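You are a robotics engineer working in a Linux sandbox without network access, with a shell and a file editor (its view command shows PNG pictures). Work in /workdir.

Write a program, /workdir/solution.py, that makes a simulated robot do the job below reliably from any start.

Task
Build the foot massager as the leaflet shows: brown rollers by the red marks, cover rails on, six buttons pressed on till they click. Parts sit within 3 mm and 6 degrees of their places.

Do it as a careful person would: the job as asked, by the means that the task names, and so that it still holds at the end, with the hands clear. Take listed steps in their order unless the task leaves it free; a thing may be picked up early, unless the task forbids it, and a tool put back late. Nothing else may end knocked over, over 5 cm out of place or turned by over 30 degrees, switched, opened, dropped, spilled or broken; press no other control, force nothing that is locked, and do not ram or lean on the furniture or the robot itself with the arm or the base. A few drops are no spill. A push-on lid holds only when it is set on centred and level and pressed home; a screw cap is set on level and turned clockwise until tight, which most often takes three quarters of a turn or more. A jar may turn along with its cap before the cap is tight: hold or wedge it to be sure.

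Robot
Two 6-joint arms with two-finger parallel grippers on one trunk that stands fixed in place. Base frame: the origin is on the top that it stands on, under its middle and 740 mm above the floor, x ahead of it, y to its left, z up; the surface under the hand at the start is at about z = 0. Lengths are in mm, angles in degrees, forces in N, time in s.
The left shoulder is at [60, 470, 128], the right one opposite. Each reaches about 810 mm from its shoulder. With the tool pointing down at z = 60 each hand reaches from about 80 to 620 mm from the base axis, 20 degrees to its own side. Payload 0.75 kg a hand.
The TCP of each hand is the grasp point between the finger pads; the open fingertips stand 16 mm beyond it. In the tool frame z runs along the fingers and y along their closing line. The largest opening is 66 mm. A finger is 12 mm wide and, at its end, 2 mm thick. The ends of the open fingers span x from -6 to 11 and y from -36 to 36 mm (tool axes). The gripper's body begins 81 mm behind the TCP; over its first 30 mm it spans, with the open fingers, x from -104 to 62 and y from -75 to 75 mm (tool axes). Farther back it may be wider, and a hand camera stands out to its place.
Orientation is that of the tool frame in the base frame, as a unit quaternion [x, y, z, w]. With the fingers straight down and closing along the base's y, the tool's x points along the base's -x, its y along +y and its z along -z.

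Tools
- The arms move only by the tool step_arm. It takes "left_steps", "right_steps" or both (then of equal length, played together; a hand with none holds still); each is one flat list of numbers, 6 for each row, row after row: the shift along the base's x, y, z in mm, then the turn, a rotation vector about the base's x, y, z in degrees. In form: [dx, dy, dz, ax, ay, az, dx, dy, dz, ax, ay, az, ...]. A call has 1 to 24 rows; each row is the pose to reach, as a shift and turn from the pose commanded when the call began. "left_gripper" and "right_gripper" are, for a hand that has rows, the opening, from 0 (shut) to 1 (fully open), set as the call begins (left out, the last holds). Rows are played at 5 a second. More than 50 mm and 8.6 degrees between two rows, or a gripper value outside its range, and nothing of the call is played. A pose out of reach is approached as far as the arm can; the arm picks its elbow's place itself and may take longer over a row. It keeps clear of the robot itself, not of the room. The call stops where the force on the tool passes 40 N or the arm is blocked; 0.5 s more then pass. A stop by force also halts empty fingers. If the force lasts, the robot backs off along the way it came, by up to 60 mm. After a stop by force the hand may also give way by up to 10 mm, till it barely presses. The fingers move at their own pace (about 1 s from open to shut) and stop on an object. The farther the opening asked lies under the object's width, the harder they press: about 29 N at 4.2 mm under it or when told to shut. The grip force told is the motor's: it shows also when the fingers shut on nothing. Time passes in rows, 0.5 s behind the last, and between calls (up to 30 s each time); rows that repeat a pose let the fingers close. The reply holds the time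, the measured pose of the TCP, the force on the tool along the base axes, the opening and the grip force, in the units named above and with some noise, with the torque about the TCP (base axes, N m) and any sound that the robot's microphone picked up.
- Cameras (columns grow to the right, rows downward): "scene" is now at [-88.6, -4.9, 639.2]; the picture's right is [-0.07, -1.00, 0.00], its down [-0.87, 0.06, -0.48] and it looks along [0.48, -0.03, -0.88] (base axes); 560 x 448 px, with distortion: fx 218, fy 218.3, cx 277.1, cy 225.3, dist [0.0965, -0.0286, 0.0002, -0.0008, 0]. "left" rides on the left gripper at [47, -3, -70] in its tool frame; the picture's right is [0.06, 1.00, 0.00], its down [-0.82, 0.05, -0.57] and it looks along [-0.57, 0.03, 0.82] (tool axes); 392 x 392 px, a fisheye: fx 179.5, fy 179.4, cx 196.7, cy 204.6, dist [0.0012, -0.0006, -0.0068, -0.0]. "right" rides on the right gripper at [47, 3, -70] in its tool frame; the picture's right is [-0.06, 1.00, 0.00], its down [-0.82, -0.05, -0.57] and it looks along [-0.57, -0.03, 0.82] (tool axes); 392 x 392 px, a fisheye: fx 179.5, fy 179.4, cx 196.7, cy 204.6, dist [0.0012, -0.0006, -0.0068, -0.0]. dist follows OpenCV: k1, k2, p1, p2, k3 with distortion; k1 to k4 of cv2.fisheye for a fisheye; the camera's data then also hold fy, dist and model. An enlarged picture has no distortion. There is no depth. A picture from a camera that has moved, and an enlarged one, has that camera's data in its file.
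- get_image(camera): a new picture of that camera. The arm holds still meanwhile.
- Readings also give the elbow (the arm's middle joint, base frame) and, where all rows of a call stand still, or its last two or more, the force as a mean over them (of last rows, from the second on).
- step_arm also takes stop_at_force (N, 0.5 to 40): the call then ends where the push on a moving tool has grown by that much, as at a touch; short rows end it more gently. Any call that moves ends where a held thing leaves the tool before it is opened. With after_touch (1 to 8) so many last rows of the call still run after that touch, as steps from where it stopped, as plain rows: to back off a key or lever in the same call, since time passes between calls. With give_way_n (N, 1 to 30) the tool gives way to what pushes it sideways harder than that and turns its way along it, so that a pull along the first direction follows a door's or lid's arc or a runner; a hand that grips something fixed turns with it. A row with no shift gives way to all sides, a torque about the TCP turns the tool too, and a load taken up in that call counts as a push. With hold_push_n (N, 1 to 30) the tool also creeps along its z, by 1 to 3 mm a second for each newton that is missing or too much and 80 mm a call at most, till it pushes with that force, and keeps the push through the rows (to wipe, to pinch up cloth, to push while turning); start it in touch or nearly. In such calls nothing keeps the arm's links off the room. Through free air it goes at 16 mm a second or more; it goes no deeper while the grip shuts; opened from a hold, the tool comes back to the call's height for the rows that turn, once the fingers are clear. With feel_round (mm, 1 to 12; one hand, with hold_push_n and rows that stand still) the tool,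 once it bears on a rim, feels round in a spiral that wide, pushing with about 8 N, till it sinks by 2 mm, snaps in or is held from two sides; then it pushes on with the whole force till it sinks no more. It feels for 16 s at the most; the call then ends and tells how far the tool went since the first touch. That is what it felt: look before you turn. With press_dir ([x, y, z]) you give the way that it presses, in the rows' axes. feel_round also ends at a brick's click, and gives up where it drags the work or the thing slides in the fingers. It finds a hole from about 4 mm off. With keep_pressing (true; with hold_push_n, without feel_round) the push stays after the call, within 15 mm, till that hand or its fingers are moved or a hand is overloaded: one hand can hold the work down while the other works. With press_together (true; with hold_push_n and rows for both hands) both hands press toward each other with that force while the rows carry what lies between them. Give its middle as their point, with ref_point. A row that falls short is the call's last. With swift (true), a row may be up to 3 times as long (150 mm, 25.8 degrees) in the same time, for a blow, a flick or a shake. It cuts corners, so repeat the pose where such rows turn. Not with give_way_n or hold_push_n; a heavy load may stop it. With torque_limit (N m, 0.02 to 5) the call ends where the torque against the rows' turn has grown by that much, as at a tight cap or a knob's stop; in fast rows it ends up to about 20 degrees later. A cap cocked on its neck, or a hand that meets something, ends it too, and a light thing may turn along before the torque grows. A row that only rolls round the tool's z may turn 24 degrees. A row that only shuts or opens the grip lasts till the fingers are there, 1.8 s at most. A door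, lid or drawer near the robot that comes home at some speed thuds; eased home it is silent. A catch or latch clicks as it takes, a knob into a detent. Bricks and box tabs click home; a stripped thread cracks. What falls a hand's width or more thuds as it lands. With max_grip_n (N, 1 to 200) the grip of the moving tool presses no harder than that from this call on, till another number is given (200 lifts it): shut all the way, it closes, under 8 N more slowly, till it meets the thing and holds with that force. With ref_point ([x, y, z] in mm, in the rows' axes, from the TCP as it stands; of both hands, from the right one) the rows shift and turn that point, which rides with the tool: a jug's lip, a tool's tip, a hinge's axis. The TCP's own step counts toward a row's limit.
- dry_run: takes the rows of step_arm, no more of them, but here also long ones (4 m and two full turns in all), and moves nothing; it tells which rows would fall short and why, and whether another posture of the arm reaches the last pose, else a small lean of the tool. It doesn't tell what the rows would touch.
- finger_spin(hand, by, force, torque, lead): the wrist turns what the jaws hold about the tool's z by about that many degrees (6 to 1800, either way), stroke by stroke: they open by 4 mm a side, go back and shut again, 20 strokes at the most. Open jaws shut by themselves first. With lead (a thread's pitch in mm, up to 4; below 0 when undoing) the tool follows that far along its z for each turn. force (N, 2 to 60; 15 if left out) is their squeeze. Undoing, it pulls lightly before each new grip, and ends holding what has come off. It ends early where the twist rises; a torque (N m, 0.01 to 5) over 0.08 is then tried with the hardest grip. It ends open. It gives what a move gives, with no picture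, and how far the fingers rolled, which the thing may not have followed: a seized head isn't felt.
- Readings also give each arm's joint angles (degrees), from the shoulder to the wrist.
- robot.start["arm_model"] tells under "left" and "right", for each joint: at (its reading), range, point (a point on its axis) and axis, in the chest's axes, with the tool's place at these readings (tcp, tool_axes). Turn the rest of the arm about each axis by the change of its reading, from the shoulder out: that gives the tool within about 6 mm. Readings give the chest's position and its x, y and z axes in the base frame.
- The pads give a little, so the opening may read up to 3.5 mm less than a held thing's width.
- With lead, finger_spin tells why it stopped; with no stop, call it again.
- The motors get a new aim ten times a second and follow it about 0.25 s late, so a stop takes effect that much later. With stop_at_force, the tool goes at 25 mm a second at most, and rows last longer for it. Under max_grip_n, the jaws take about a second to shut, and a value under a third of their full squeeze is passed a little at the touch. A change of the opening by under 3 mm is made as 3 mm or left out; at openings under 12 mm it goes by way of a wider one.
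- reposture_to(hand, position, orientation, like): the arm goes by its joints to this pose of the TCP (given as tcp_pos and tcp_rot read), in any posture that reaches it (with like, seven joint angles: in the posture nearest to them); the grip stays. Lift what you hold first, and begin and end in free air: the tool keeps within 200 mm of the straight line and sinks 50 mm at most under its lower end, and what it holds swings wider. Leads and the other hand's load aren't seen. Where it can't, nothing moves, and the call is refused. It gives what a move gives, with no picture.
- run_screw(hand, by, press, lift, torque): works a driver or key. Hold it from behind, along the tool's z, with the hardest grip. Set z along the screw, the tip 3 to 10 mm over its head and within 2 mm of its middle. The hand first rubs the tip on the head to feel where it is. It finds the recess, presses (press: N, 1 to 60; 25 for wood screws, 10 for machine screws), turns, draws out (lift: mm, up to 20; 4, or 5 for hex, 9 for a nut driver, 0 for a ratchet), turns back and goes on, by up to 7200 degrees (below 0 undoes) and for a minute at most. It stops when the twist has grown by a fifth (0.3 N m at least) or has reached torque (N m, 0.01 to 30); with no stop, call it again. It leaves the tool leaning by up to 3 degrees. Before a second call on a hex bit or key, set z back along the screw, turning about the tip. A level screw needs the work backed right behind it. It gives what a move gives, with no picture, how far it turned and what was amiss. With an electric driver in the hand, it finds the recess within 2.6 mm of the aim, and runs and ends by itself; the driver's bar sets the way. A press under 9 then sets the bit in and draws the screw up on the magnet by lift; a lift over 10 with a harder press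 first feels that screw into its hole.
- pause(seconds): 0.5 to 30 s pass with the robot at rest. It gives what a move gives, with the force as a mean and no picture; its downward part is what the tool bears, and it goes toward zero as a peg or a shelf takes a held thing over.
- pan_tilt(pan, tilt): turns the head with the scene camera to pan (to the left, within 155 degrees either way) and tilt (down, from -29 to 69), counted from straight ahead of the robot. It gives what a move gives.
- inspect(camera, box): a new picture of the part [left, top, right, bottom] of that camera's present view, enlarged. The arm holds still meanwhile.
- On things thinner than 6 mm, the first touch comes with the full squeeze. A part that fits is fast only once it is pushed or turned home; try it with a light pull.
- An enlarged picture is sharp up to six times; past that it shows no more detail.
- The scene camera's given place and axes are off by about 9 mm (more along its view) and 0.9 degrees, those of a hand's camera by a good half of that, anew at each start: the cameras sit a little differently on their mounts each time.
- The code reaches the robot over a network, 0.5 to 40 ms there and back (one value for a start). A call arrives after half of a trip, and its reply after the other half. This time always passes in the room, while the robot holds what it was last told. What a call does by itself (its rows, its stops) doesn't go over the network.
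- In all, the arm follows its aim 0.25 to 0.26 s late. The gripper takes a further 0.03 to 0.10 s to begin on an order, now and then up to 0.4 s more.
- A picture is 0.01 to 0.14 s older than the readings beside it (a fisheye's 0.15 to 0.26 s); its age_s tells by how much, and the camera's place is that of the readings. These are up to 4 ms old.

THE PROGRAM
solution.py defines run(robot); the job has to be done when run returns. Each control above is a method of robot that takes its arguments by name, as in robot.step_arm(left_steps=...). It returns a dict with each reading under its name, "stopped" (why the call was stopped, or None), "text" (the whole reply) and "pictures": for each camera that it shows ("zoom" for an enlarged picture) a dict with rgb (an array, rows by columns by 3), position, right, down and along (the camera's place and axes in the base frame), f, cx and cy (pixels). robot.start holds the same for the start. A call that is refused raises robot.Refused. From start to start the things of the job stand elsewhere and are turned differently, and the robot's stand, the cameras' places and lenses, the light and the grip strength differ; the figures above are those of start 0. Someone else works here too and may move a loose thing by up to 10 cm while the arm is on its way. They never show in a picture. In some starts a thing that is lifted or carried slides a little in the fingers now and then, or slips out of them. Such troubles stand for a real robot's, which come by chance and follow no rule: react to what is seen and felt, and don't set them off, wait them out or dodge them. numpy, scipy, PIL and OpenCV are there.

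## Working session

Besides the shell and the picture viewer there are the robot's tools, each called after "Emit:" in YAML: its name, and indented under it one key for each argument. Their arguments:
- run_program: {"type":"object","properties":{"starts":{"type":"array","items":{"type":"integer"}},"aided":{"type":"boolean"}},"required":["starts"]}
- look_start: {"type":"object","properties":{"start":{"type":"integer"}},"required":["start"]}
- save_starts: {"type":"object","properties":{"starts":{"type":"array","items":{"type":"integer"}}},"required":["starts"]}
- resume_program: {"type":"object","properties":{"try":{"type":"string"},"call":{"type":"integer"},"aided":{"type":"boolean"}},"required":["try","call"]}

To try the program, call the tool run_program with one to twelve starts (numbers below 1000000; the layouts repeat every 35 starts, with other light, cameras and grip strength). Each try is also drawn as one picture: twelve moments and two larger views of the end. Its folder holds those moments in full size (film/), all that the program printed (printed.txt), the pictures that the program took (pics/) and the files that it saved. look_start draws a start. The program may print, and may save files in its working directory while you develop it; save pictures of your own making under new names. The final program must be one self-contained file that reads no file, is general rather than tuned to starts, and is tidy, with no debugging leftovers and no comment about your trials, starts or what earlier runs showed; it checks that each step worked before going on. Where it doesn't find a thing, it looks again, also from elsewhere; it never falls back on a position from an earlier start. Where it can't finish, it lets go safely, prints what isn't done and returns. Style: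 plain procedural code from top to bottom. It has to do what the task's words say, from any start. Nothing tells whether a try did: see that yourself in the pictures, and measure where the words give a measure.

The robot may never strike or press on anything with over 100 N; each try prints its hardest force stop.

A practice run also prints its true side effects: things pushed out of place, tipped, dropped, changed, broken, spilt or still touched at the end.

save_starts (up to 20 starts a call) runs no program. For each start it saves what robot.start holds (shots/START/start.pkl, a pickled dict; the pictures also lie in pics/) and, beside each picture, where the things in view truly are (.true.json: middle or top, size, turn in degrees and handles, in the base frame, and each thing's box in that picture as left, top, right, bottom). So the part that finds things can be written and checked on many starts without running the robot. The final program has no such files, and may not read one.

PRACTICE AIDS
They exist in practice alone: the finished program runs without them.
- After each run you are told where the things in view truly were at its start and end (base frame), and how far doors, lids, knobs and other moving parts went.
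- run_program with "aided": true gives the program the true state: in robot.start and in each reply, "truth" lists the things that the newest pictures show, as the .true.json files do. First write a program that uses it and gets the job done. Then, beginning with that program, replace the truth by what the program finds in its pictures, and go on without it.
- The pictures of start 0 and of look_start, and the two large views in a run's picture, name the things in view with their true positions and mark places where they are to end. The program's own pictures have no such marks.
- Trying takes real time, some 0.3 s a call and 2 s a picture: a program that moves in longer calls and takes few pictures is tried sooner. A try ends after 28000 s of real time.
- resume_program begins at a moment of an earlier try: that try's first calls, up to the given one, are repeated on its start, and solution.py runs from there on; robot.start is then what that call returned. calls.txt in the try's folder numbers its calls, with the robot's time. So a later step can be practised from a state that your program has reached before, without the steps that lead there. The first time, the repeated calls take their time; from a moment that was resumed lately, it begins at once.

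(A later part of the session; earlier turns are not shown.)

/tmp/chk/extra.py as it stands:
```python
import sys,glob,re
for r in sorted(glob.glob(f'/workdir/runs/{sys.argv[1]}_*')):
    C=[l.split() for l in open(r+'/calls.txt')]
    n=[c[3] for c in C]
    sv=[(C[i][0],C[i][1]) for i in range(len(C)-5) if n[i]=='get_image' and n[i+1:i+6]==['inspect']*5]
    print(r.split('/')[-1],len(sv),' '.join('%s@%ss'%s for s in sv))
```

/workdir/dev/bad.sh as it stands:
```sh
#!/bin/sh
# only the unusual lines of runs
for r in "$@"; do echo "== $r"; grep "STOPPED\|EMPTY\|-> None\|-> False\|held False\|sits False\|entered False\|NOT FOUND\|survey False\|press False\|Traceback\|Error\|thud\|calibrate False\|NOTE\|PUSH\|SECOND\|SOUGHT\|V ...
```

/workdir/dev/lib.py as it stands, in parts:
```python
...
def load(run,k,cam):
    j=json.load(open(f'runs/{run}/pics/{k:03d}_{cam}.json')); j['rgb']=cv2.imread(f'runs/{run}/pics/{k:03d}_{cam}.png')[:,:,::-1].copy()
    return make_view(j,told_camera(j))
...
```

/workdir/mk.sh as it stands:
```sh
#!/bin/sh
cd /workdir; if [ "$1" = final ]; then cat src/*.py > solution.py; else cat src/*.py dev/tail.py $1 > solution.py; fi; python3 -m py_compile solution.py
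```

Emit:
run_program:
  starts: [1018,1053,1088,1001,1002,1004]

```text
start 1018: the program ran to its end; ended at 1174 s after 835 calls; force stops 0; side effects: none; picture: runs/042_start1018/film.png
truly, at the start (base frame, mm): roller frame middle [308.0, 8.0, 29.0], turned -90.0 degrees; smooth foot roller middle [363.0, 259.0, 23.0], turned -94.0 degrees; ribbed foot roller middle [231.0, 269.0, 23.0], turned -94.0 degrees; knobbed foot roller middle [429.0, 254.0, 23.0], turned -94.0 degrees; ribbed foot roller middle [297.0, 264.0, 23.0], turned -94.0 degrees; smooth foot roller middle [323.0, -200.0, 23.0], turned -90.0 degrees; ribbed foot roller middle [455.0, -200.0, 23.0], turned -90.0 degrees; knobbed foot roller middle [182.0, -185.0, 20.0], turned -4.0 degrees; ribbed foot roller middle [389.0, -200.0, 23.0], turned -90.0 degrees; cover rail middle [335.0, 342.0, 14.0], turned -94.0 degrees; cover rail middle [339.0, 393.0, 14.0], turned -94.0 degrees; cover rail middle [355.0, -281.0, 14.0], turned -90.0 degrees; wooden button middle [171.0, -370.0, 9.0], turned -9.0 degrees; wooden button middle [280.0, -333.0, 17.0], turned -90.0 degrees; wooden button middle [319.0, -334.0, 17.0], turned 163.0 degrees; wooden button middle [380.0, -333.0, 17.0], turned -90.0 degrees
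truly, at the end (base frame, mm): roller frame middle [308.0, 8.0, 29.0], turned -90.0 degrees; smooth foot roller middle [240.0, 65.0, 31.0], turned -90.0 degrees; ribbed foot roller middle [378.0, 63.0, 31.0], turned -90.0 degrees; knobbed foot roller middle [331.0, 63.0, 31.0], turned 90.0 degrees; ribbed foot roller middle [286.0, 65.0, 31.0], turned -90.0 degrees; smooth foot roller middle [239.0, -47.0, 31.0], turned -90.0 degrees; ribbed foot roller middle [376.0, -48.0, 31.0], turned -90.0 degrees; knobbed foot roller middle [331.0, -47.0, 31.0], turned 89.0 degrees; ribbed foot roller middle [286.0, -47.0, 31.0], turned -90.0 degrees; cover rail middle [309.0, 119.0, 42.0], turned -91.0 degrees; cover rail middle [308.0, 8.0, 42.0], turned -90.0 degrees; cover rail middle [308.0, -103.0, 42.0], turned -90.0 degrees; wooden button middle [402.0, 119.0, 57.0], turned -166.0 degrees; wooden button middle [215.0, 9.0, 57.0], turned 69.0 degrees; wooden button middle [215.0, -102.0, 57.0], turned -84.0 degrees; wooden button middle [401.0, -103.0, 57.0], turned 46.0 degrees
s] review 17
The massager is built, and all six buttons have clicked.
                                                                                                                                                                                                                                                                                                                                                                                                                                                                                                                                                                                                                                                                                                                                                                                                                                                                                                                                                                                                                                                                                                                                                                                                                                                                                 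                                                                                                                                                                                                                                                                                                                                                                                                                                                                                                                                                                                                                                                                                                                                                                                                                                                                                                                                                                                                                                                                                                                                                                                                               
left: [] real 715 s, cpu 131

start 1053: the program ran to its end; ended at 1293 s after 918 calls; force stops 0; side effects: none; picture: runs/042_start1053/film.png
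truly, at the start (base frame, mm): roller frame middle [308.0, 8.0, 29.0], turned -90.0 degrees; smooth foot roller middle [363.0, 259.0, 23.0], turned -94.0 degrees; ribbed foot roller middle [231.0, 269.0, 23.0], turned -94.0 degrees; knobbed foot roller middle [428.0, 254.0, 23.0], turned -94.0 degrees; ribbed foot roller middle [297.0, 264.0, 23.0], turned -94.0 degrees; smooth foot roller middle [323.0, -200.0, 23.0], turned -90.0 degrees; ribbed foot roller middle [455.0, -200.0, 23.0], turned -90.0 degrees; knobbed foot roller middle [182.0, -185.0, 20.0], turned -4.0 degrees; ribbed foot roller middle [389.0, -200.0, 23.0], turned -90.0 degrees; cover rail middle [335.0, 342.0, 14.0], turned -94.0 degrees; cover rail middle [339.0, 393.0, 14.0], turned -94.0 degrees; cover rail middle [355.0, -281.0, 14.0], turned -90.0 degrees; wooden button middle [171.0, -370.0, 9.0], turned -9.0 degrees; wooden button middle [280.0, -333.0, 17.0], turned -90.0 degrees; wooden button middle [319.0, -334.0, 17.0], turned 163.0 degrees; wooden button middle [380.0, -333.0, 17.0], turned -90.0 degrees
truly, at the end (base frame, mm): roller frame middle [308.0, 9.0, 29.0], turned -90.0 degrees; smooth foot roller middle [240.0, 65.0, 31.0], turned -90.0 degrees; ribbed foot roller middle [378.0, 64.0, 31.0], turned -90.0 degrees; knobbed foot roller middle [332.0, 64.0, 31.0], turned 90.0 degrees; ribbed foot roller middle [286.0, 64.0, 31.0], turned -90.0 degrees; smooth foot roller middle [239.0, -47.0, 31.0], turned -90.0 degrees; ribbed foot roller middle [376.0, -48.0, 31.0], turned 90.0 degrees; knobbed foot roller middle [331.0, -48.0, 31.0], turned 89.0 degrees; ribbed foot roller middle [285.0, -47.0, 31.0], turned -90.0 degrees; cover rail middle [309.0, 119.0, 42.0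], turned -90.0 degrees; cover rail middle [308.0, 8.0, 42.0], turned -90.0 degrees; cover rail middle [307.0, -103.0, 42.0], turned -90.0 degrees; wooden button middle [402.0, 119.0, 57.0], turned -170.0 degrees; wooden button middle [215.0, -102.0, 57.0], turned 2.0 degrees; wooden button middle [401.0, -103.0, 57.0], turned -61.0 degrees; wooden button middle [215.0, 9.0, 57.0], turned 69.0 degrees
s] review 17
The massager is built, and all six buttons have clicked.
                                                                                                                                                                                                                                                                                                                                                                                                                                                                                                                                                                                                                                                                                                                                                                                                                                                                                                                                                                                                                                                                                                                                                                                                                                                                                                                                                                                                                                                                                                                                                                                                                                                                                                                                                                                                                                                                                                                                                                                                     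                                                                                                                                                                                                                                                                                                                                                                                                                                                                                           
left: [] real 810 s, cpu 155

start 1088: the program ran to its end; ended at 1318 s after 934 calls; force stops 0; side effects: none; picture: runs/042_start1088/film.png
truly, at the start (base frame, mm): roller frame middle [308.0, 8.0, 29.0], turned -90.0 degrees; smooth foot roller middle [363.0, 259.0, 23.0], turned -94.0 degrees; ribbed foot roller middle [231.0, 269.0, 23.0], turned -94.0 degrees; knobbed foot roller middle [429.0, 254.0, 23.0], turned -94.0 degrees; ribbed foot roller middle [297.0, 264.0, 23.0], turned -94.0 degrees; smooth foot roller middle [323.0, -200.0, 23.0], turned -90.0 degrees; ribbed foot roller middle [455.0, -200.0, 23.0], turned -90.0 degrees; knobbed foot roller middle [182.0, -185.0, 20.0], turned -4.0 degrees; ribbed foot roller middle [389.0, -200.0, 23.0], turned -90.0 degrees; cover rail middle [335.0, 342.0, 14.0], turned -94.0 degrees; cover rail middle [339.0, 393.0, 14.0], turned -94.0 degrees; cover rail middle [355.0, -281.0, 14.0], turned -90.0 degrees; wooden button middle [171.0, -370.0, 9.0], turned -9.0 degrees; wooden button middle [280.0, -333.0, 17.0], turned -90.0 degrees; wooden button middle [319.0, -334.0, 17.0], turned 163.0 degrees; wooden button middle [380.0, -333.0, 17.0], turned -90.0 degrees
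truly, at the end (base frame, mm): roller frame middle [308.0, 8.0, 29.0], turned -90.0 degrees; smooth foot roller middle [240.0, 64.0, 31.0], turned -90.0 degrees; ribbed foot roller middle [378.0, 63.0, 31.0], turned -90.0 degrees; knobbed foot roller middle [331.0, 64.0, 31.0], turned 90.0 degrees; ribbed foot roller middle [286.0, 65.0, 31.0], turned -90.0 degrees; smooth foot roller middle [240.0, -47.0, 31.0], turned -90.0 degrees; ribbed foot roller middle [376.0, -47.0, 31.0], turned 90.0 degrees; knobbed foot roller middle [331.0, -47.0, 31.0], turned 89.0 degrees; ribbed foot roller middle [284.0, -47.0, 31.0], turned -90.0 degrees; cover rail middle [308.0, 120.0, 42.0], turned -90.0 degrees; cover rail middle [308.0, 8.0, 42.0], turned -90.0 degrees; cover rail middle [307.0, -103.0, 42.0], turned -90.0 degrees; wooden button middle [402.0, 119.0, 57.0], turned 150.0 degrees; wooden button middle [215.0, -102.0, 57.0], turned 0.0 degrees; wooden button middle [401.0, -103.0, 57.0], turned -62.0 degrees; wooden button middle [215.0, 9.0, 57.0], turned 69.0 degrees
s] review 17
The massager is built, and all six buttons have clicked.
                                                                                                                                                                                                                                                                                                                                                                                                                                                                                                                                                                                                                                                                                                                                                                                                                                                                                                                                                                                                                                                                                                                                                                                                                                                                                    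                                                                                                                                                                                                                                                                                                                                                                                                                                                                                                                                                                                                                                                                                                                                                                                                                                                                                                                                                                                                                                                                                                                                                                                                            
left: [] real 842 s, cpu 163

start 1001: the program ran to its end; ended at 1449 s after 979 calls; force stops 0; side effects: none; picture: runs/042_start1001/film.png
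truly, at the start (base frame, mm): roller frame middle [290.0, 43.0, 29.0], turned -89.0 degrees; smooth foot roller middle [389.0, 260.0, 23.0], turned -90.0 degrees; ribbed foot roller middle [219.0, 236.0, 23.0], turned -148.0 degrees; knobbed foot roller middle [455.0, 260.0, 23.0], turned -90.0 degrees; ribbed foot roller middle [323.0, 260.0, 23.0], turned -90.0 degrees; smooth foot roller middle [323.0, -200.0, 23.0], turned -90.0 degrees; ribbed foot roller middle [455.0, -200.0, 23.0], turned -90.0 degrees; knobbed foot roller middle [151.0, -194.0, 16.0], turned -101.0 degrees; ribbed foot roller middle [389.0, -200.0, 23.0], turned -90.0 degrees; cover rail middle [355.0, 341.0, 14.0], turned -90.0 degrees; cover rail middle [355.0, 392.0, 14.0], turned -90.0 degrees; cover rail middle [355.0, -281.0, 14.0], turned -90.0 degrees; wooden button middle [130.0, -331.0, 9.0], turned -105.0 degrees; wooden button middle [276.0, -362.0, 12.0], turned 103.0 degrees; wooden button middle [330.0, -333.0, 17.0], turned -90.0 degrees; wooden button middle [380.0, -333.0, 17.0], turned -90.0 degrees
truly, at the end (base frame, mm): roller frame middle [290.0, 43.0, 29.0], turned -90.0 degrees; smooth foot roller middle [221.0, 98.0, 31.0], turned -90.0 degrees; ribbed foot roller middle [358.0, 99.0, 31.0], turned 90.0 degrees; knobbed foot roller middle [312.0, 98.0, 31.0], turned 90.0 degrees; ribbed foot roller middle [267.0, 97.0, 31.0], turned -89.0 degrees; smooth foot roller middle [222.0, -13.0, 31.0], turned -89.0 degrees; ribbed foot roller middle [359.0, -12.0, 31.0], turned 90.0 degrees; knobbed foot roller middle [313.0, -12.0, 31.0], turned -89.0 degrees; ribbed foot roller middle [268.0, -12.0, 31.0], turned -90.0 degrees; cover rail middle [289.0, 154.0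, 42.0], turned -90.0 degrees; cover rail middle [290.0, 43.0, 42.0], turned -89.0 degrees; cover rail middle [291.0, -69.0, 42.0], turned -89.0 degrees; wooden button middle [384.0, -68.0, 57.0], turned 20.0 degrees; wooden button middle [196.0, 153.0, 57.0], turned -49.0 degrees; wooden button middle [197.0, 42.0, 57.0], turned 84.0 degrees; wooden button middle [198.0, -69.0, 57.0], turned 1.0 degrees
s] review 17
The massager is built, and all six buttons have clicked.
                                                                                                                                                                                                                                                                                                                                                                                                                                                                                                                                                                                                                                                                                                                                                                                                                                                                                                                                                                                                                                                                                                                                                                                                                                                                                                                                                                                                                                                                                                                                                                                                                                                                                                                                                                                                                                                                                                                                                                                                  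                                                                                                                                                                                                                                                                                                                                                                                                                                                                                              
left: [] real 876 s, cpu 161

start 1002: the program ran to its end; ended at 1487 s after 1011 calls; force stops 0; side effects: none; picture: runs/042_start1002/film.png
truly, at the start (base frame, mm): roller frame middle [271.0, 63.0, 29.0], turned -178.0 degrees; smooth foot roller middle [377.0, 269.0, 23.0], turned -94.0 degrees; ribbed foot roller middle [224.0, 278.0, 24.0], turned 42.0 degrees; knobbed foot roller middle [443.0, 264.0, 23.0], turned -94.0 degrees; ribbed foot roller middle [312.0, 273.0, 23.0], turned -94.0 degrees; smooth foot roller middle [323.0, -200.0, 23.0], turned -90.0 degrees; ribbed foot roller middle [455.0, -200.0, 23.0], turned -90.0 degrees; knobbed foot roller middle [168.0, -185.0, 16.0], turned 141.0 degrees; ribbed foot roller middle [389.0, -200.0, 23.0], turned -90.0 degrees; cover rail middle [350.0, 352.0, 14.0], turned -94.0 degrees; cover rail middle [353.0, 403.0, 14.0], turned -94.0 degrees; cover rail middle [355.0, -281.0, 14.0], turned -90.0 degrees; wooden button middle [169.0, -374.0, 9.0], turned 141.0 degrees; wooden button middle [280.0, -333.0, 17.0], turned -90.0 degrees; wooden button middle [330.0, -333.0, 17.0], turned -90.0 degrees; wooden button middle [380.0, -333.0, 17.0], turned -90.0 degrees
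truly, at the end (base frame, mm): roller frame middle [271.0, 64.0, 29.0], turned -178.0 degrees; smooth foot roller middle [214.0, 132.0, 31.0], turned -178.0 degrees; ribbed foot roller middle [326.0, 89.0, 31.0], turned -178.0 degrees; knobbed foot roller middle [216.0, 40.0, 31.0], turned 2.0 degrees; ribbed foot roller middle [215.0, 85.0, 31.0], turned -178.0 degrees; smooth foot roller middle [323.0, 134.0, 31.0], turned 2.0 degrees; ribbed foot roller middle [329.0, -3.0, 31.0], turned -178.0 degrees; knobbed foot roller middle [326.0, 42.0, 31.0], turned 2.0 degrees; ribbed foot roller middle [217.0, -6.0, 31.0], turned 2.0 degrees; cover rail middle [160.0, 61.0, 42.0], turned -178.0 degrees; cover rail middle [270.0, 65.0, 42.0], turned -178.0 degrees; cover rail middle [381.0, 68.0, 42.0], turned -178.0 degrees; wooden button middle [268.0, 157.0, 57.0], turned 17.0 degrees; wooden button middle [162.0, -32.0, 57.0], turned -150.0 degrees; wooden button middle [384.0, -25.0, 57.0], turned -168.0 degrees; wooden button middle [273.0, -29.0, 57.0], turned -154.0 degrees
s] review 17
The massager is built, and all six buttons have clicked.
                                                                                                                                                                                                                                                                                                                                                                                                                                                                                                                                                                                                                                                                                                                                                                                                                                                                                                                                                                                                                                                                                                                                                                                                                                                                               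                                                                                                                                                                                                                                                                                                                                                                                                                                                                                                                                                                                                                                                                                                                                                                                                                                                                                                                                                                                                                                                                                                                                                                                                                 
left: [] real 908 s, cpu 161

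start 1004: the program ran to its end; ended at 1337 s after 934 calls; force stops 0; side effects: none; picture: runs/042_start1004/film.png
truly, at the start (base frame, mm): roller frame middle [302.0, 58.0, 29.0], turned -86.0 degrees; smooth foot roller middle [375.0, 276.0, 23.0], turned -87.0 degrees; ribbed foot roller middle [243.0, 270.0, 23.0], turned -87.0 degrees; knobbed foot roller middle [470.0, 251.0, 24.0], turned -78.0 degrees; ribbed foot roller middle [309.0, 273.0, 23.0], turned -87.0 degrees; smooth foot roller middle [323.0, -200.0, 23.0], turned -90.0 degrees; ribbed foot roller middle [455.0, -200.0, 23.0], turned -90.0 degrees; knobbed foot roller middle [172.0, -200.0, 19.0], turned -21.0 degrees; ribbed foot roller middle [389.0, -164.0, 23.0], turned -91.0 degrees; cover rail middle [337.0, 355.0, 14.0], turned -87.0 degrees; cover rail middle [335.0, 406.0, 14.0], turned -87.0 degrees; cover rail middle [355.0, -281.0, 14.0], turned -90.0 degrees; wooden button middle [85.0, -343.0, 9.0], turned 136.0 degrees; wooden button middle [273.0, -383.0, 9.0], turned 175.0 degrees; wooden button middle [330.0, -333.0, 17.0], turned -90.0 degrees; wooden button middle [380.0, -333.0, 17.0], turned -90.0 degrees
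truly, at the end (base frame, mm): roller frame middle [302.0, 59.0, 29.0], turned -87.0 degrees; smooth foot roller middle [230.0, 111.0, 31.0], turned -87.0 degrees; ribbed foot roller middle [368.0, 117.0, 31.0], turned -87.0 degrees; knobbed foot roller middle [322.0, 115.0, 31.0], turned -87.0 degrees; ribbed foot roller middle [276.0, 114.0, 31.0], turned -87.0 degrees; smooth foot roller middle [237.0, 0.0, 31.0], turned -87.0 degrees; ribbed foot roller middle [374.0, 7.0, 31.0], turned -87.0 degrees; knobbed foot roller middle [328.0, 4.0, 31.0], turned -87.0 degrees; ribbed foot roller middle [282.0, 3.0, 31.0], turned -87.0 degrees; cover rail middle [296.0, 170.0, 42.0], turned -86.0 degrees; cover rail middle [302.0, 59.0, 42.0], turned -87.0 degrees; cover rail middle [308.0, -52.0, 42.0], turned -87.0 degrees; wooden button middle [203.0, 165.0, 57.0], turned -72.0 degrees; wooden button middle [389.0, 175.0, 57.0], turned -107.0 degrees; wooden button middle [215.0, -57.0, 57.0], turned 56.0 degrees; wooden button middle [209.0, 54.0, 57.0], turned 77.0 degrees
s] review 17
The massager is built, and all six buttons have clicked.
                                                                                                                                                                                                                                                                                                                                                                                                                                                                                                                                                                                                                                                                                                                                                                                                                                                                                                                                                                                                                                                                                                                                                                                                                                                                                   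                                                                                                                                                                                                                                                                                                                                                                                                                                                                                                                                                                                                                                                                                                                                                                                                                                                                                                                                                                                                                                                                                                                                                                                                             
left: [] real 845 s, cpu 146
```

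```bash
cd /workdir; N=40 W=130 dev/bad.sh $(ls runs | grep ^042_) | grep -v "VISIT\|review\|sits$\|NOT FOUND" | head -60; python3 /tmp/chk/extra.py 042; for r in runs/042_*; do grep "take -> \|_pegs \[" $r/printed.txt | awk '/take/{t=$0; sub(/.*tilt /,"",t); sub(/\047.*/,"",t)} /_pegs/{for(i=1;i<=NF;i++){if($i=="sh")s=$(i+1); if($i=="n")n=$(i+1)}; if(s<0.58||n<30) printf "(tilt %s sh %s n %s) ",t,s,n} END{print ""}'; done
```

```text
== 042_start1001
[884 1302s] entered False [1.06 -1.02 10.57 -0.09 -0.75 0.55]
== 042_start1002
[556 814s] STOPPED stopped in row 8 (right hand): the held thing left the tool; the commanded pose is now the measured one
[556 814s] EMPTY HAND (314.8 -280.5 57.2|179 104)
[556 814s] held False (-40.3 0.0 21.9|180 75) open 0.0
[557 815s] EMPTY HAND (314.8 -280.5 57.2|179 104)
[559 820s] take -> None
[650 937s] take -> None
[904 1312s] attain -> False [1.14 2.22 5.48 0.81 -0.34 -0.39] [4.44 11.38 0.43]
[971 1430s] entered False [0.56 -1.14 5.8 0.2 -0.57 1.3 ]
== 042_start1004
[253 392s] take -> None
== 042_start1018
[819 1149s] attain -> False [-0.21 0.59 -9.86 -0.52 0.62 -0.11] [8.42 12.66 0. ]
== 042_start1053
[118 199s] entered False [-0.34 -0.26 9.29 10.98 -0.63 -0.31]
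[369 547s] STOPPED stopped in row 9 (right hand): the held thing left the tool; the commanded pose is now the measured one
[369 547s] EMPTY HAND (454.7 -208.2 57.9|90 90)
[369 547s] held False (3.9 0.0 4.6|180 90) open 0.0
[370 548s] EMPTY HAND (454.7 -208.2 57.9|90 90)
[372 553s] take -> None
== 042_start1088
[385 574s] take -> None
[437 625s] entered False [0.59 1.24 20.81 1.03 0.3 0.08]
042_start1001 6 4@8.0s 39@94.8s 45@103.9s 376@581.7s 553@759.8s 967@1431.5s
042_start1002 8 4@8.0s 39@93.0s 45@101.2s 423@671.6s 562@824.1s 635@908.9s 653@941.5s 1005@1479.0s
042_start1004 7 4@7.5s 39@90.4s 45@97.6s 255@395.2s 383@569.0s 570@758.7s 928@1329.7s
042_start1018 6 4@7.5s 41@91.0s 47@99.6s 366@540.8s 546@724.4s 823@1156.8s
042_start1053 7 4@7.7s 39@90.5s 45@100.4s 375@559.0s 424@631.1s 605@816.2s 906@1274.2s
042_start1088 7 4@8.0s 40@96.1s 46@106.5s 374@561.1s 388@578.8s 602@799.3s 917@1294.9s
(tilt 1 sh 0.56 n 44) (tilt 22 sh 0.49 n 35) (tilt 22 sh 0.47 n 36) (tilt 22 sh 0.52 n 39) 
(tilt 2 sh 0.51 n 38) 
(tilt 0 sh 0.54 n 42) (tilt 22 sh 0.52 n 38) (tilt 38 sh 0.00 n 0) (tilt 22 sh 0.51 n 37) 
(tilt 0 sh 0.55 n 42) (tilt 0 sh 0.20 n 12) (tilt 29 sh 1.00 n 24) 
(tilt 1 sh 0.24 n 18) (tilt 0 sh 0.22 n 17) (tilt 1 sh 0.53 n 41) (tilt 37 sh 0.94 n 29) 
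(tilt 1 sh 0.53 n 40) (tilt 1 sh 0.23 n 18) (tilt 1 sh 0.24 n 15) 
```

```bash
cd /workdir; export OMP_NUM_THREADS=1; for x in "042_start1018 819" "042_start1002 904" "039_start170 870" "039_start174 838"; do set -- $x; echo == $1; grep -B5 -A2 "attain -> False" runs/$1/printed.txt | cut -c1-150; python3 - $1 $2 <<'E'
import pickle,sys,numpy as np
np.set_printoptions(suppress=True,precision=1,linewidth=200)
c=int(sys.argv[2])
for l in pickle.load(open(f'/workdir/runs/{sys.argv[1]}/lags.pkl','rb')):
    if c-6<=l[0]<=c+2: print(l[0],l[1],'cmd',l[2],'q',l[3],'F',l[4],l[6],l[7])
E
done
```

```text
== 042_start1018
[797 1109s]     f219_pegs [0.56 0.28] sh 0.73 n 37
[797 1109s]    pegs (tool axes) [ 0.48 -0.4  -0.  ] yaw 0.00
[806 1128s]   settle False [-0.52 -2.74 -1.14 -1.41  0.71 -0.27]
[814 1138s]     SOUND ['heard: snap']
[814 1138s]   lower [-0.88  0.02  0.5  -0.98  0.12 -0.1 ] [2.12 2.26 8.73] tool [-0.33  0.81]
[819 1149s]   attain -> False [-0.21  0.59 -9.86 -0.52  0.62 -0.11] [ 8.42 12.66  0.  ]
[819 1149s]  fit_on -> True
[828 1157s]   f220_frame (306.9 4.7 1.6|-90 90) moved [20.41 -0.33  1.59 -0.02  0.49  1.5 ] agr 0.82 sh 0.80
813 right cmd [ 57.6  51.5  42.9   8.3  56.7 165.9] q [ 57.5  52.6  41.2   8.1  57.5 165.9] F [-1.4 -2.9  3.9] button None
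814 right cmd [ 57.6  51.6  43.    8.2  56.5 166. ] q [ 57.5  52.6  41.6   8.1  57.  166. ] F [2.1 2.3 8.7] button None
815 right cmd [ 57.5  51.2  41.6   8.2  56.8 166. ] q [ 57.5  53.   40.6   8.   57.9 166.4] F [-0.6 -0.6  4.6] button None
816 right cmd [ 57.5  51.2  41.6   8.2  56.8 166. ] q [ 57.5  53.2  40.4   7.9  57.4 166.4] F [3.  4.2 1.3] button None
817 right cmd [ 57.7  50.2  34.5   7.5  62.9 167.1] q [ 57.5  52.5  32.3   7.3  64.3 167.1] F [-5.1 -7.8 -2.1] None None
818 right cmd [ 57.7  52.1  35.3   7.8  62.6 166.7] q [ 57.6  53.8  34.8   7.3  63.  167. ] F [-3.5 -5.1  0.2] None None
819 right cmd [ 57.7  50.2  35.3   7.8  62.6 166.7] q [ 57.5  54.1  34.6   7.8  63.  167. ] F [ 8.4 12.7  0. ] None None
820 right cmd [ 57.6  53.6  30.5   7.8  66.2 167.5] q [ 57.6  54.1  32.    7.7  65.5 167.7] F [-5.7 -9.  -1. ] None None
== 042_start1002
[893 1294s]   lower [ 0.21  0.7   1.53 -0.25 -0.63 -1.75] [-0.11 -1.76  9.46] tool [ 0.71 -0.21]
[894 1297s]     SOUND ['heard: snap']
[897 1301s]   press True [ 0.11  1.4  -0.07] [-2.87 -9.01  6.95]
[901 1308s]  fit_on -> True
[901 1308s]  TAKE button (501.6 -344.4 17.0|0 0)
[904 1312s]   attain -> False [ 1.14  2.22  5.48  0.81 -0.34 -0.39] [ 4.44 11.38  0.43]
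[910 1326s]    f228_button (500.0 -342.6 17.7|-172 0) moved [-1.59  1.83  0.65  0.   -0.   -0.  ] agr 1.23
[910 1326s]   f229_button (499.8 -342.9 16.6|0 0) moved [-1.72  1.52 -0.4   0.    0.    0.  ] agr 1.23
898 right cmd [ 69.9  46.9  50.3   7.8  53.1 152. ] q [ 69.9  48.6  50.6   7.8  53.2 152. ] F [-2.6 -8.6  6.1] button None
899 right cmd [ 69.9  46.9  50.3   7.8  53.1 152. ] q [ 69.8  48.7  50.4   7.4  53.1 152.5] F [ 0.  -2.6  6. ] button None
900 right cmd [ 70.   45.   46.2   6.6  57.8 154. ] q [ 69.9  48.9  47.    6.6  58.2 153.5] F [ 0.6  1.3 -2.7] None None
901 right cmd [ 70.   45.   46.2   6.9  57.4 154. ] q [ 70.   47.7  47.5   6.6  57.1 154.1] F [ 4.1 11.1 -0.6] None None
902 right cmd [ 70.1  44.8  45.    6.2  59.3 154.8] q [ 70.   47.3  47.2   6.3  58.2 154.3] F [ 1.   2.1 -3.1] None None
903 right cmd [ 70.1  44.8  45.    6.2  59.3 154.8] q [ 70.   47.3  44.5   6.2  60.4 154.6] F [-0.1 -0.7 -2.7] None None
904 right cmd [ 70.1  44.8  45.7   6.2  59.  154.8] q [ 70.   47.2  45.2   6.1  58.9 155. ] F [ 4.4 11.4  0.4] None None
906 right cmd [ 10.9   6.5 103.4   5.7  56.9 -42.6] q [ 11.4   8.4 103.3   5.8  56.9 -42.1] F [ 6.3  1.5 -0.5] None None
== 039_start170
[844 1219s]    pegs (tool axes) [-0.12 -0.12 -0.  ] yaw 0.00
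[850 1229s]   settle True [-0.48  0.14  0.45 -0.29 -0.18 -0.28]
[861 1244s]   lower [ 0.35  0.35  1.29 -0.24 -0.36 -1.49] [-1.3  -2.64  6.31] tool [ 0.41 -0.28]
[862 1246s]     SOUND ['heard: snap']
[865 1250s]   press True [ 0.38  1.36 -0.69] [ -5.63 -10.16   5.97]
[870 1259s]   attain -> False [-2.16 -0.58 -5.72 -0.37  0.12  0.02] [ 6.11 10.11 -0.77]
[870 1259s]  fit_on -> True
[870 1259s]  TAKE button (479.1 -332.0 17.0|0 0)
864 right cmd [ 59.5  47.5  48.4  12.   54.6 152.3] q [ 59.5  49.3  49.   12.   54.2 152.4] F [ -6.6 -12.5   8.9] button None
865 right cmd [ 59.5  47.4  48.4  11.9  54.5 152.5] q [ 59.4  49.3  49.   12.1  54.3 152.5] F [ -5.6 -10.2   6. ] button None
866 right cmd [ 59.4  47.6  48.7  12.1  54.2 152.5] q [ 59.5  49.4  48.7  12.   54.6 152.6] F [-5.3 -9.5  5.8] button None
867 right cmd [ 59.4  47.6  48.7  12.1  54.2 152.5] q [ 59.8  49.5  48.6  11.6  54.6 152.7] F [-1.8 -3.2  6.4] button None
868 right cmd [ 59.9  45.9  44.1  10.8  59.5 154.1] q [ 59.9  49.5  45.1  10.5  59.9 154.3] F [-0.4 -1.5 -2.8] None None
869 right cmd [ 59.9  45.9  44.1  11.1  59.1 153.7] q [ 60.   49.3  44.5  10.5  59.6 153.6] F [ 5.2  8.1 -1.4] None None
870 right cmd [ 59.7  45.9  44.9  11.1  59.1 154.1] q [ 60.   48.5  45.8  10.9  58.8 153.9] F [ 6.1 10.1 -0.8] None None
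871 right cmd [ 59.9  45.6  43.   10.4  61.2 154.7] q [ 60.   47.9  44.8  10.6  60.6 154.5] F [ 1.   1.5 -3.6] None None
== 039_start174
[828 1182s]   lower [ 0.03  0.99  1.44 -0.36 -0.59 -1.01] [ 1.54  3.14 10.1 ] tool [ 0.98 -0.1 ]
[829 1185s]     SOUND ['heard: snap']
[831 1188s]   press True [-0.38  1.72 -0.4 ] [-3.04 -8.97  7.59]
[835 1195s]  fit_on -> True
[835 1195s]  TAKE button (476.6 -334.4 17.0|0 0)
[838 1199s]   attain -> False [ 0.68  1.31  5.86  0.47 -0.2  -0.02] [3.24 9.25 1.26]
[844 1212s]    f207_button (475.2 -334.4 15.9|-92 0) moved [-1.39  0.04 -1.14  0.   -0.    0.  ] agr 1.16
[844 1212s]   f208_button (475.1 -334.3 14.4|0 0) moved [-1.45  0.14 -2.65  0.    0.    0.  ] agr 1.16
832 right cmd [ 70.2  46.9  49.   16.2  52.7 152.3] q [ 70.2  48.6  49.3  16.2  52.8 152.3] F [-2.9 -9.2  7.2] button None
833 right cmd [ 70.2  46.9  49.   16.2  52.7 152.3] q [ 70.   48.7  49.4  16.   52.7 152.1] F [-2.1 -7.1  6.2] button None
834 right cmd [ 70.2  45.   45.   15.1  57.5 153.7] q [ 70.2  48.8  46.5  14.6  57.8 153.4] F [ 0.2  0.5 -3.4] None None
835 right cmd [ 69.9  45.   45.   15.4  57.1 153.7] q [ 70.2  47.8  46.1  15.1  57.3 153.4] F [ 3.3  9.7 -1. ] None None
836 right cmd [ 70.   44.9  43.5  14.6  59.5 154.2] q [ 70.2  47.5  45.8  14.5  58.6 153.8] F [ 0.9  2.5 -3.2] None None
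837 right cmd [ 70.   44.9  43.5  14.9  59.5 154.2] q [ 70.1  47.5  42.6  14.5  60.6 154.1] F [-0.3 -2.5 -2.6] None None
838 right cmd [ 70.   44.9  44.3  14.9  59.1 154.2] q [ 70.2  47.5  43.3  14.7  59.8 154.1] F [3.2 9.2 1.3] None None
839 right cmd [ 21.5   0.2 110.   -4.5  52.8  26.1] q [ 22.3   1.7 111.6  -5.2  51.2  27.2] F [ 5.5  2.2 -0.8] None None
840 right cmd [ 21.5   0.2 109.3  -4.2  53.2  26.1] q [ 21.7   1.7 110.8  -4.7  52.5  26.8] F [ 0.7  0.6 -3.7] None None
```

```bash
cd /workdir; cp -r src old/src_042; ./mk.sh final; awk 'length>120' solution.py | wc -l; python3 -m pyflakes solution.py 2>/dev/null; diff old/solution_040.py solution.py
```

```text
0
901c901,902
<     return [[{"kind": kind, "place": place, "filled": False} for kind, place in step] for step in steps]
---
>     return [[{"kind": kind, "place": place, "filled": False, "clicked": False} for kind, place in step]
>             for step in steps]
1624c1625,1627
<     """Brings the held part over one of the seats, so that it doesn't hide the pegs. Gives seat and goal, or None."""
---
>     """Brings the held part over one of the seats and measures both. Gives the seat and the part's goal, or None.
> 
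>     A rail or button waits beside the pegs so as not to hide them, and farther off each time that the look fails."""
1626,1627c1629,1630
<     aside = ASIDE[kind] + (GATES[kind] + 7) * UP
<     for _ in range(4):
---
>     for widening in (1, 1.3, 1.5, 1.5):
>         aside = np.multiply(ASIDE[kind], widening) + (GATES[kind] + 7) * UP
1664,1665c1667,1668
< def push_home(world, arm, seat):
<     """Pushes a part that was just let go down into its seat, with the tips of the shut fingers."""
---
> def push_home(world, arm, seat, push):
>     """Pushes a part that was just let go down into its seat, by so many newtons, with the tips of the shut fingers."""
1672c1675
<     bear_down(robot, arm, 20 if seat["kind"] == "button" else 8, 20)
---
>     bear_down(robot, arm, push, 20)
1725,1727c1728,1734
<             if kind == "button" and not arm["clicked"] or kind == "rail" and left > 3 and not sits(world, arm, seat):
<                 push_home(world, arm, seat)
<             seat["filled"] = arm["clicked"] or sits(world, arm, seat) or not proves_empty(world, seat)
---
>             if kind == "rail" and left > 3 and not sits(world, arm, seat):
>                 push_home(world, arm, seat, 8)
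>             for push in (20, 25, 30):
>                 if kind == "button" and not arm["clicked"]:
>                     push_home(world, arm, seat, push)
>             seat["clicked"] = arm["clicked"]
>             seat["filled"] = seat["clicked"] or sits(world, arm, seat) or not proves_empty(world, seat)
1880,1881c1887,1889
<     left = [NAMES[seat["kind"]] for seat in all_seats(world, False)]
<     print("Not done; these parts are not in their places: " + ", ".join(left) if left else "The massager is built.")
---
>     left = [NAMES[seat["kind"]] + " not in its place" for seat in all_seats(world, False)]
>     left += ["button on, but not heard to click" for seat in world["steps"][-1] if seat["filled"] > seat["clicked"]]
>     print("Not done: " + "; ".join(left) if left else "The massager is built, and all six buttons have clicked.")
```

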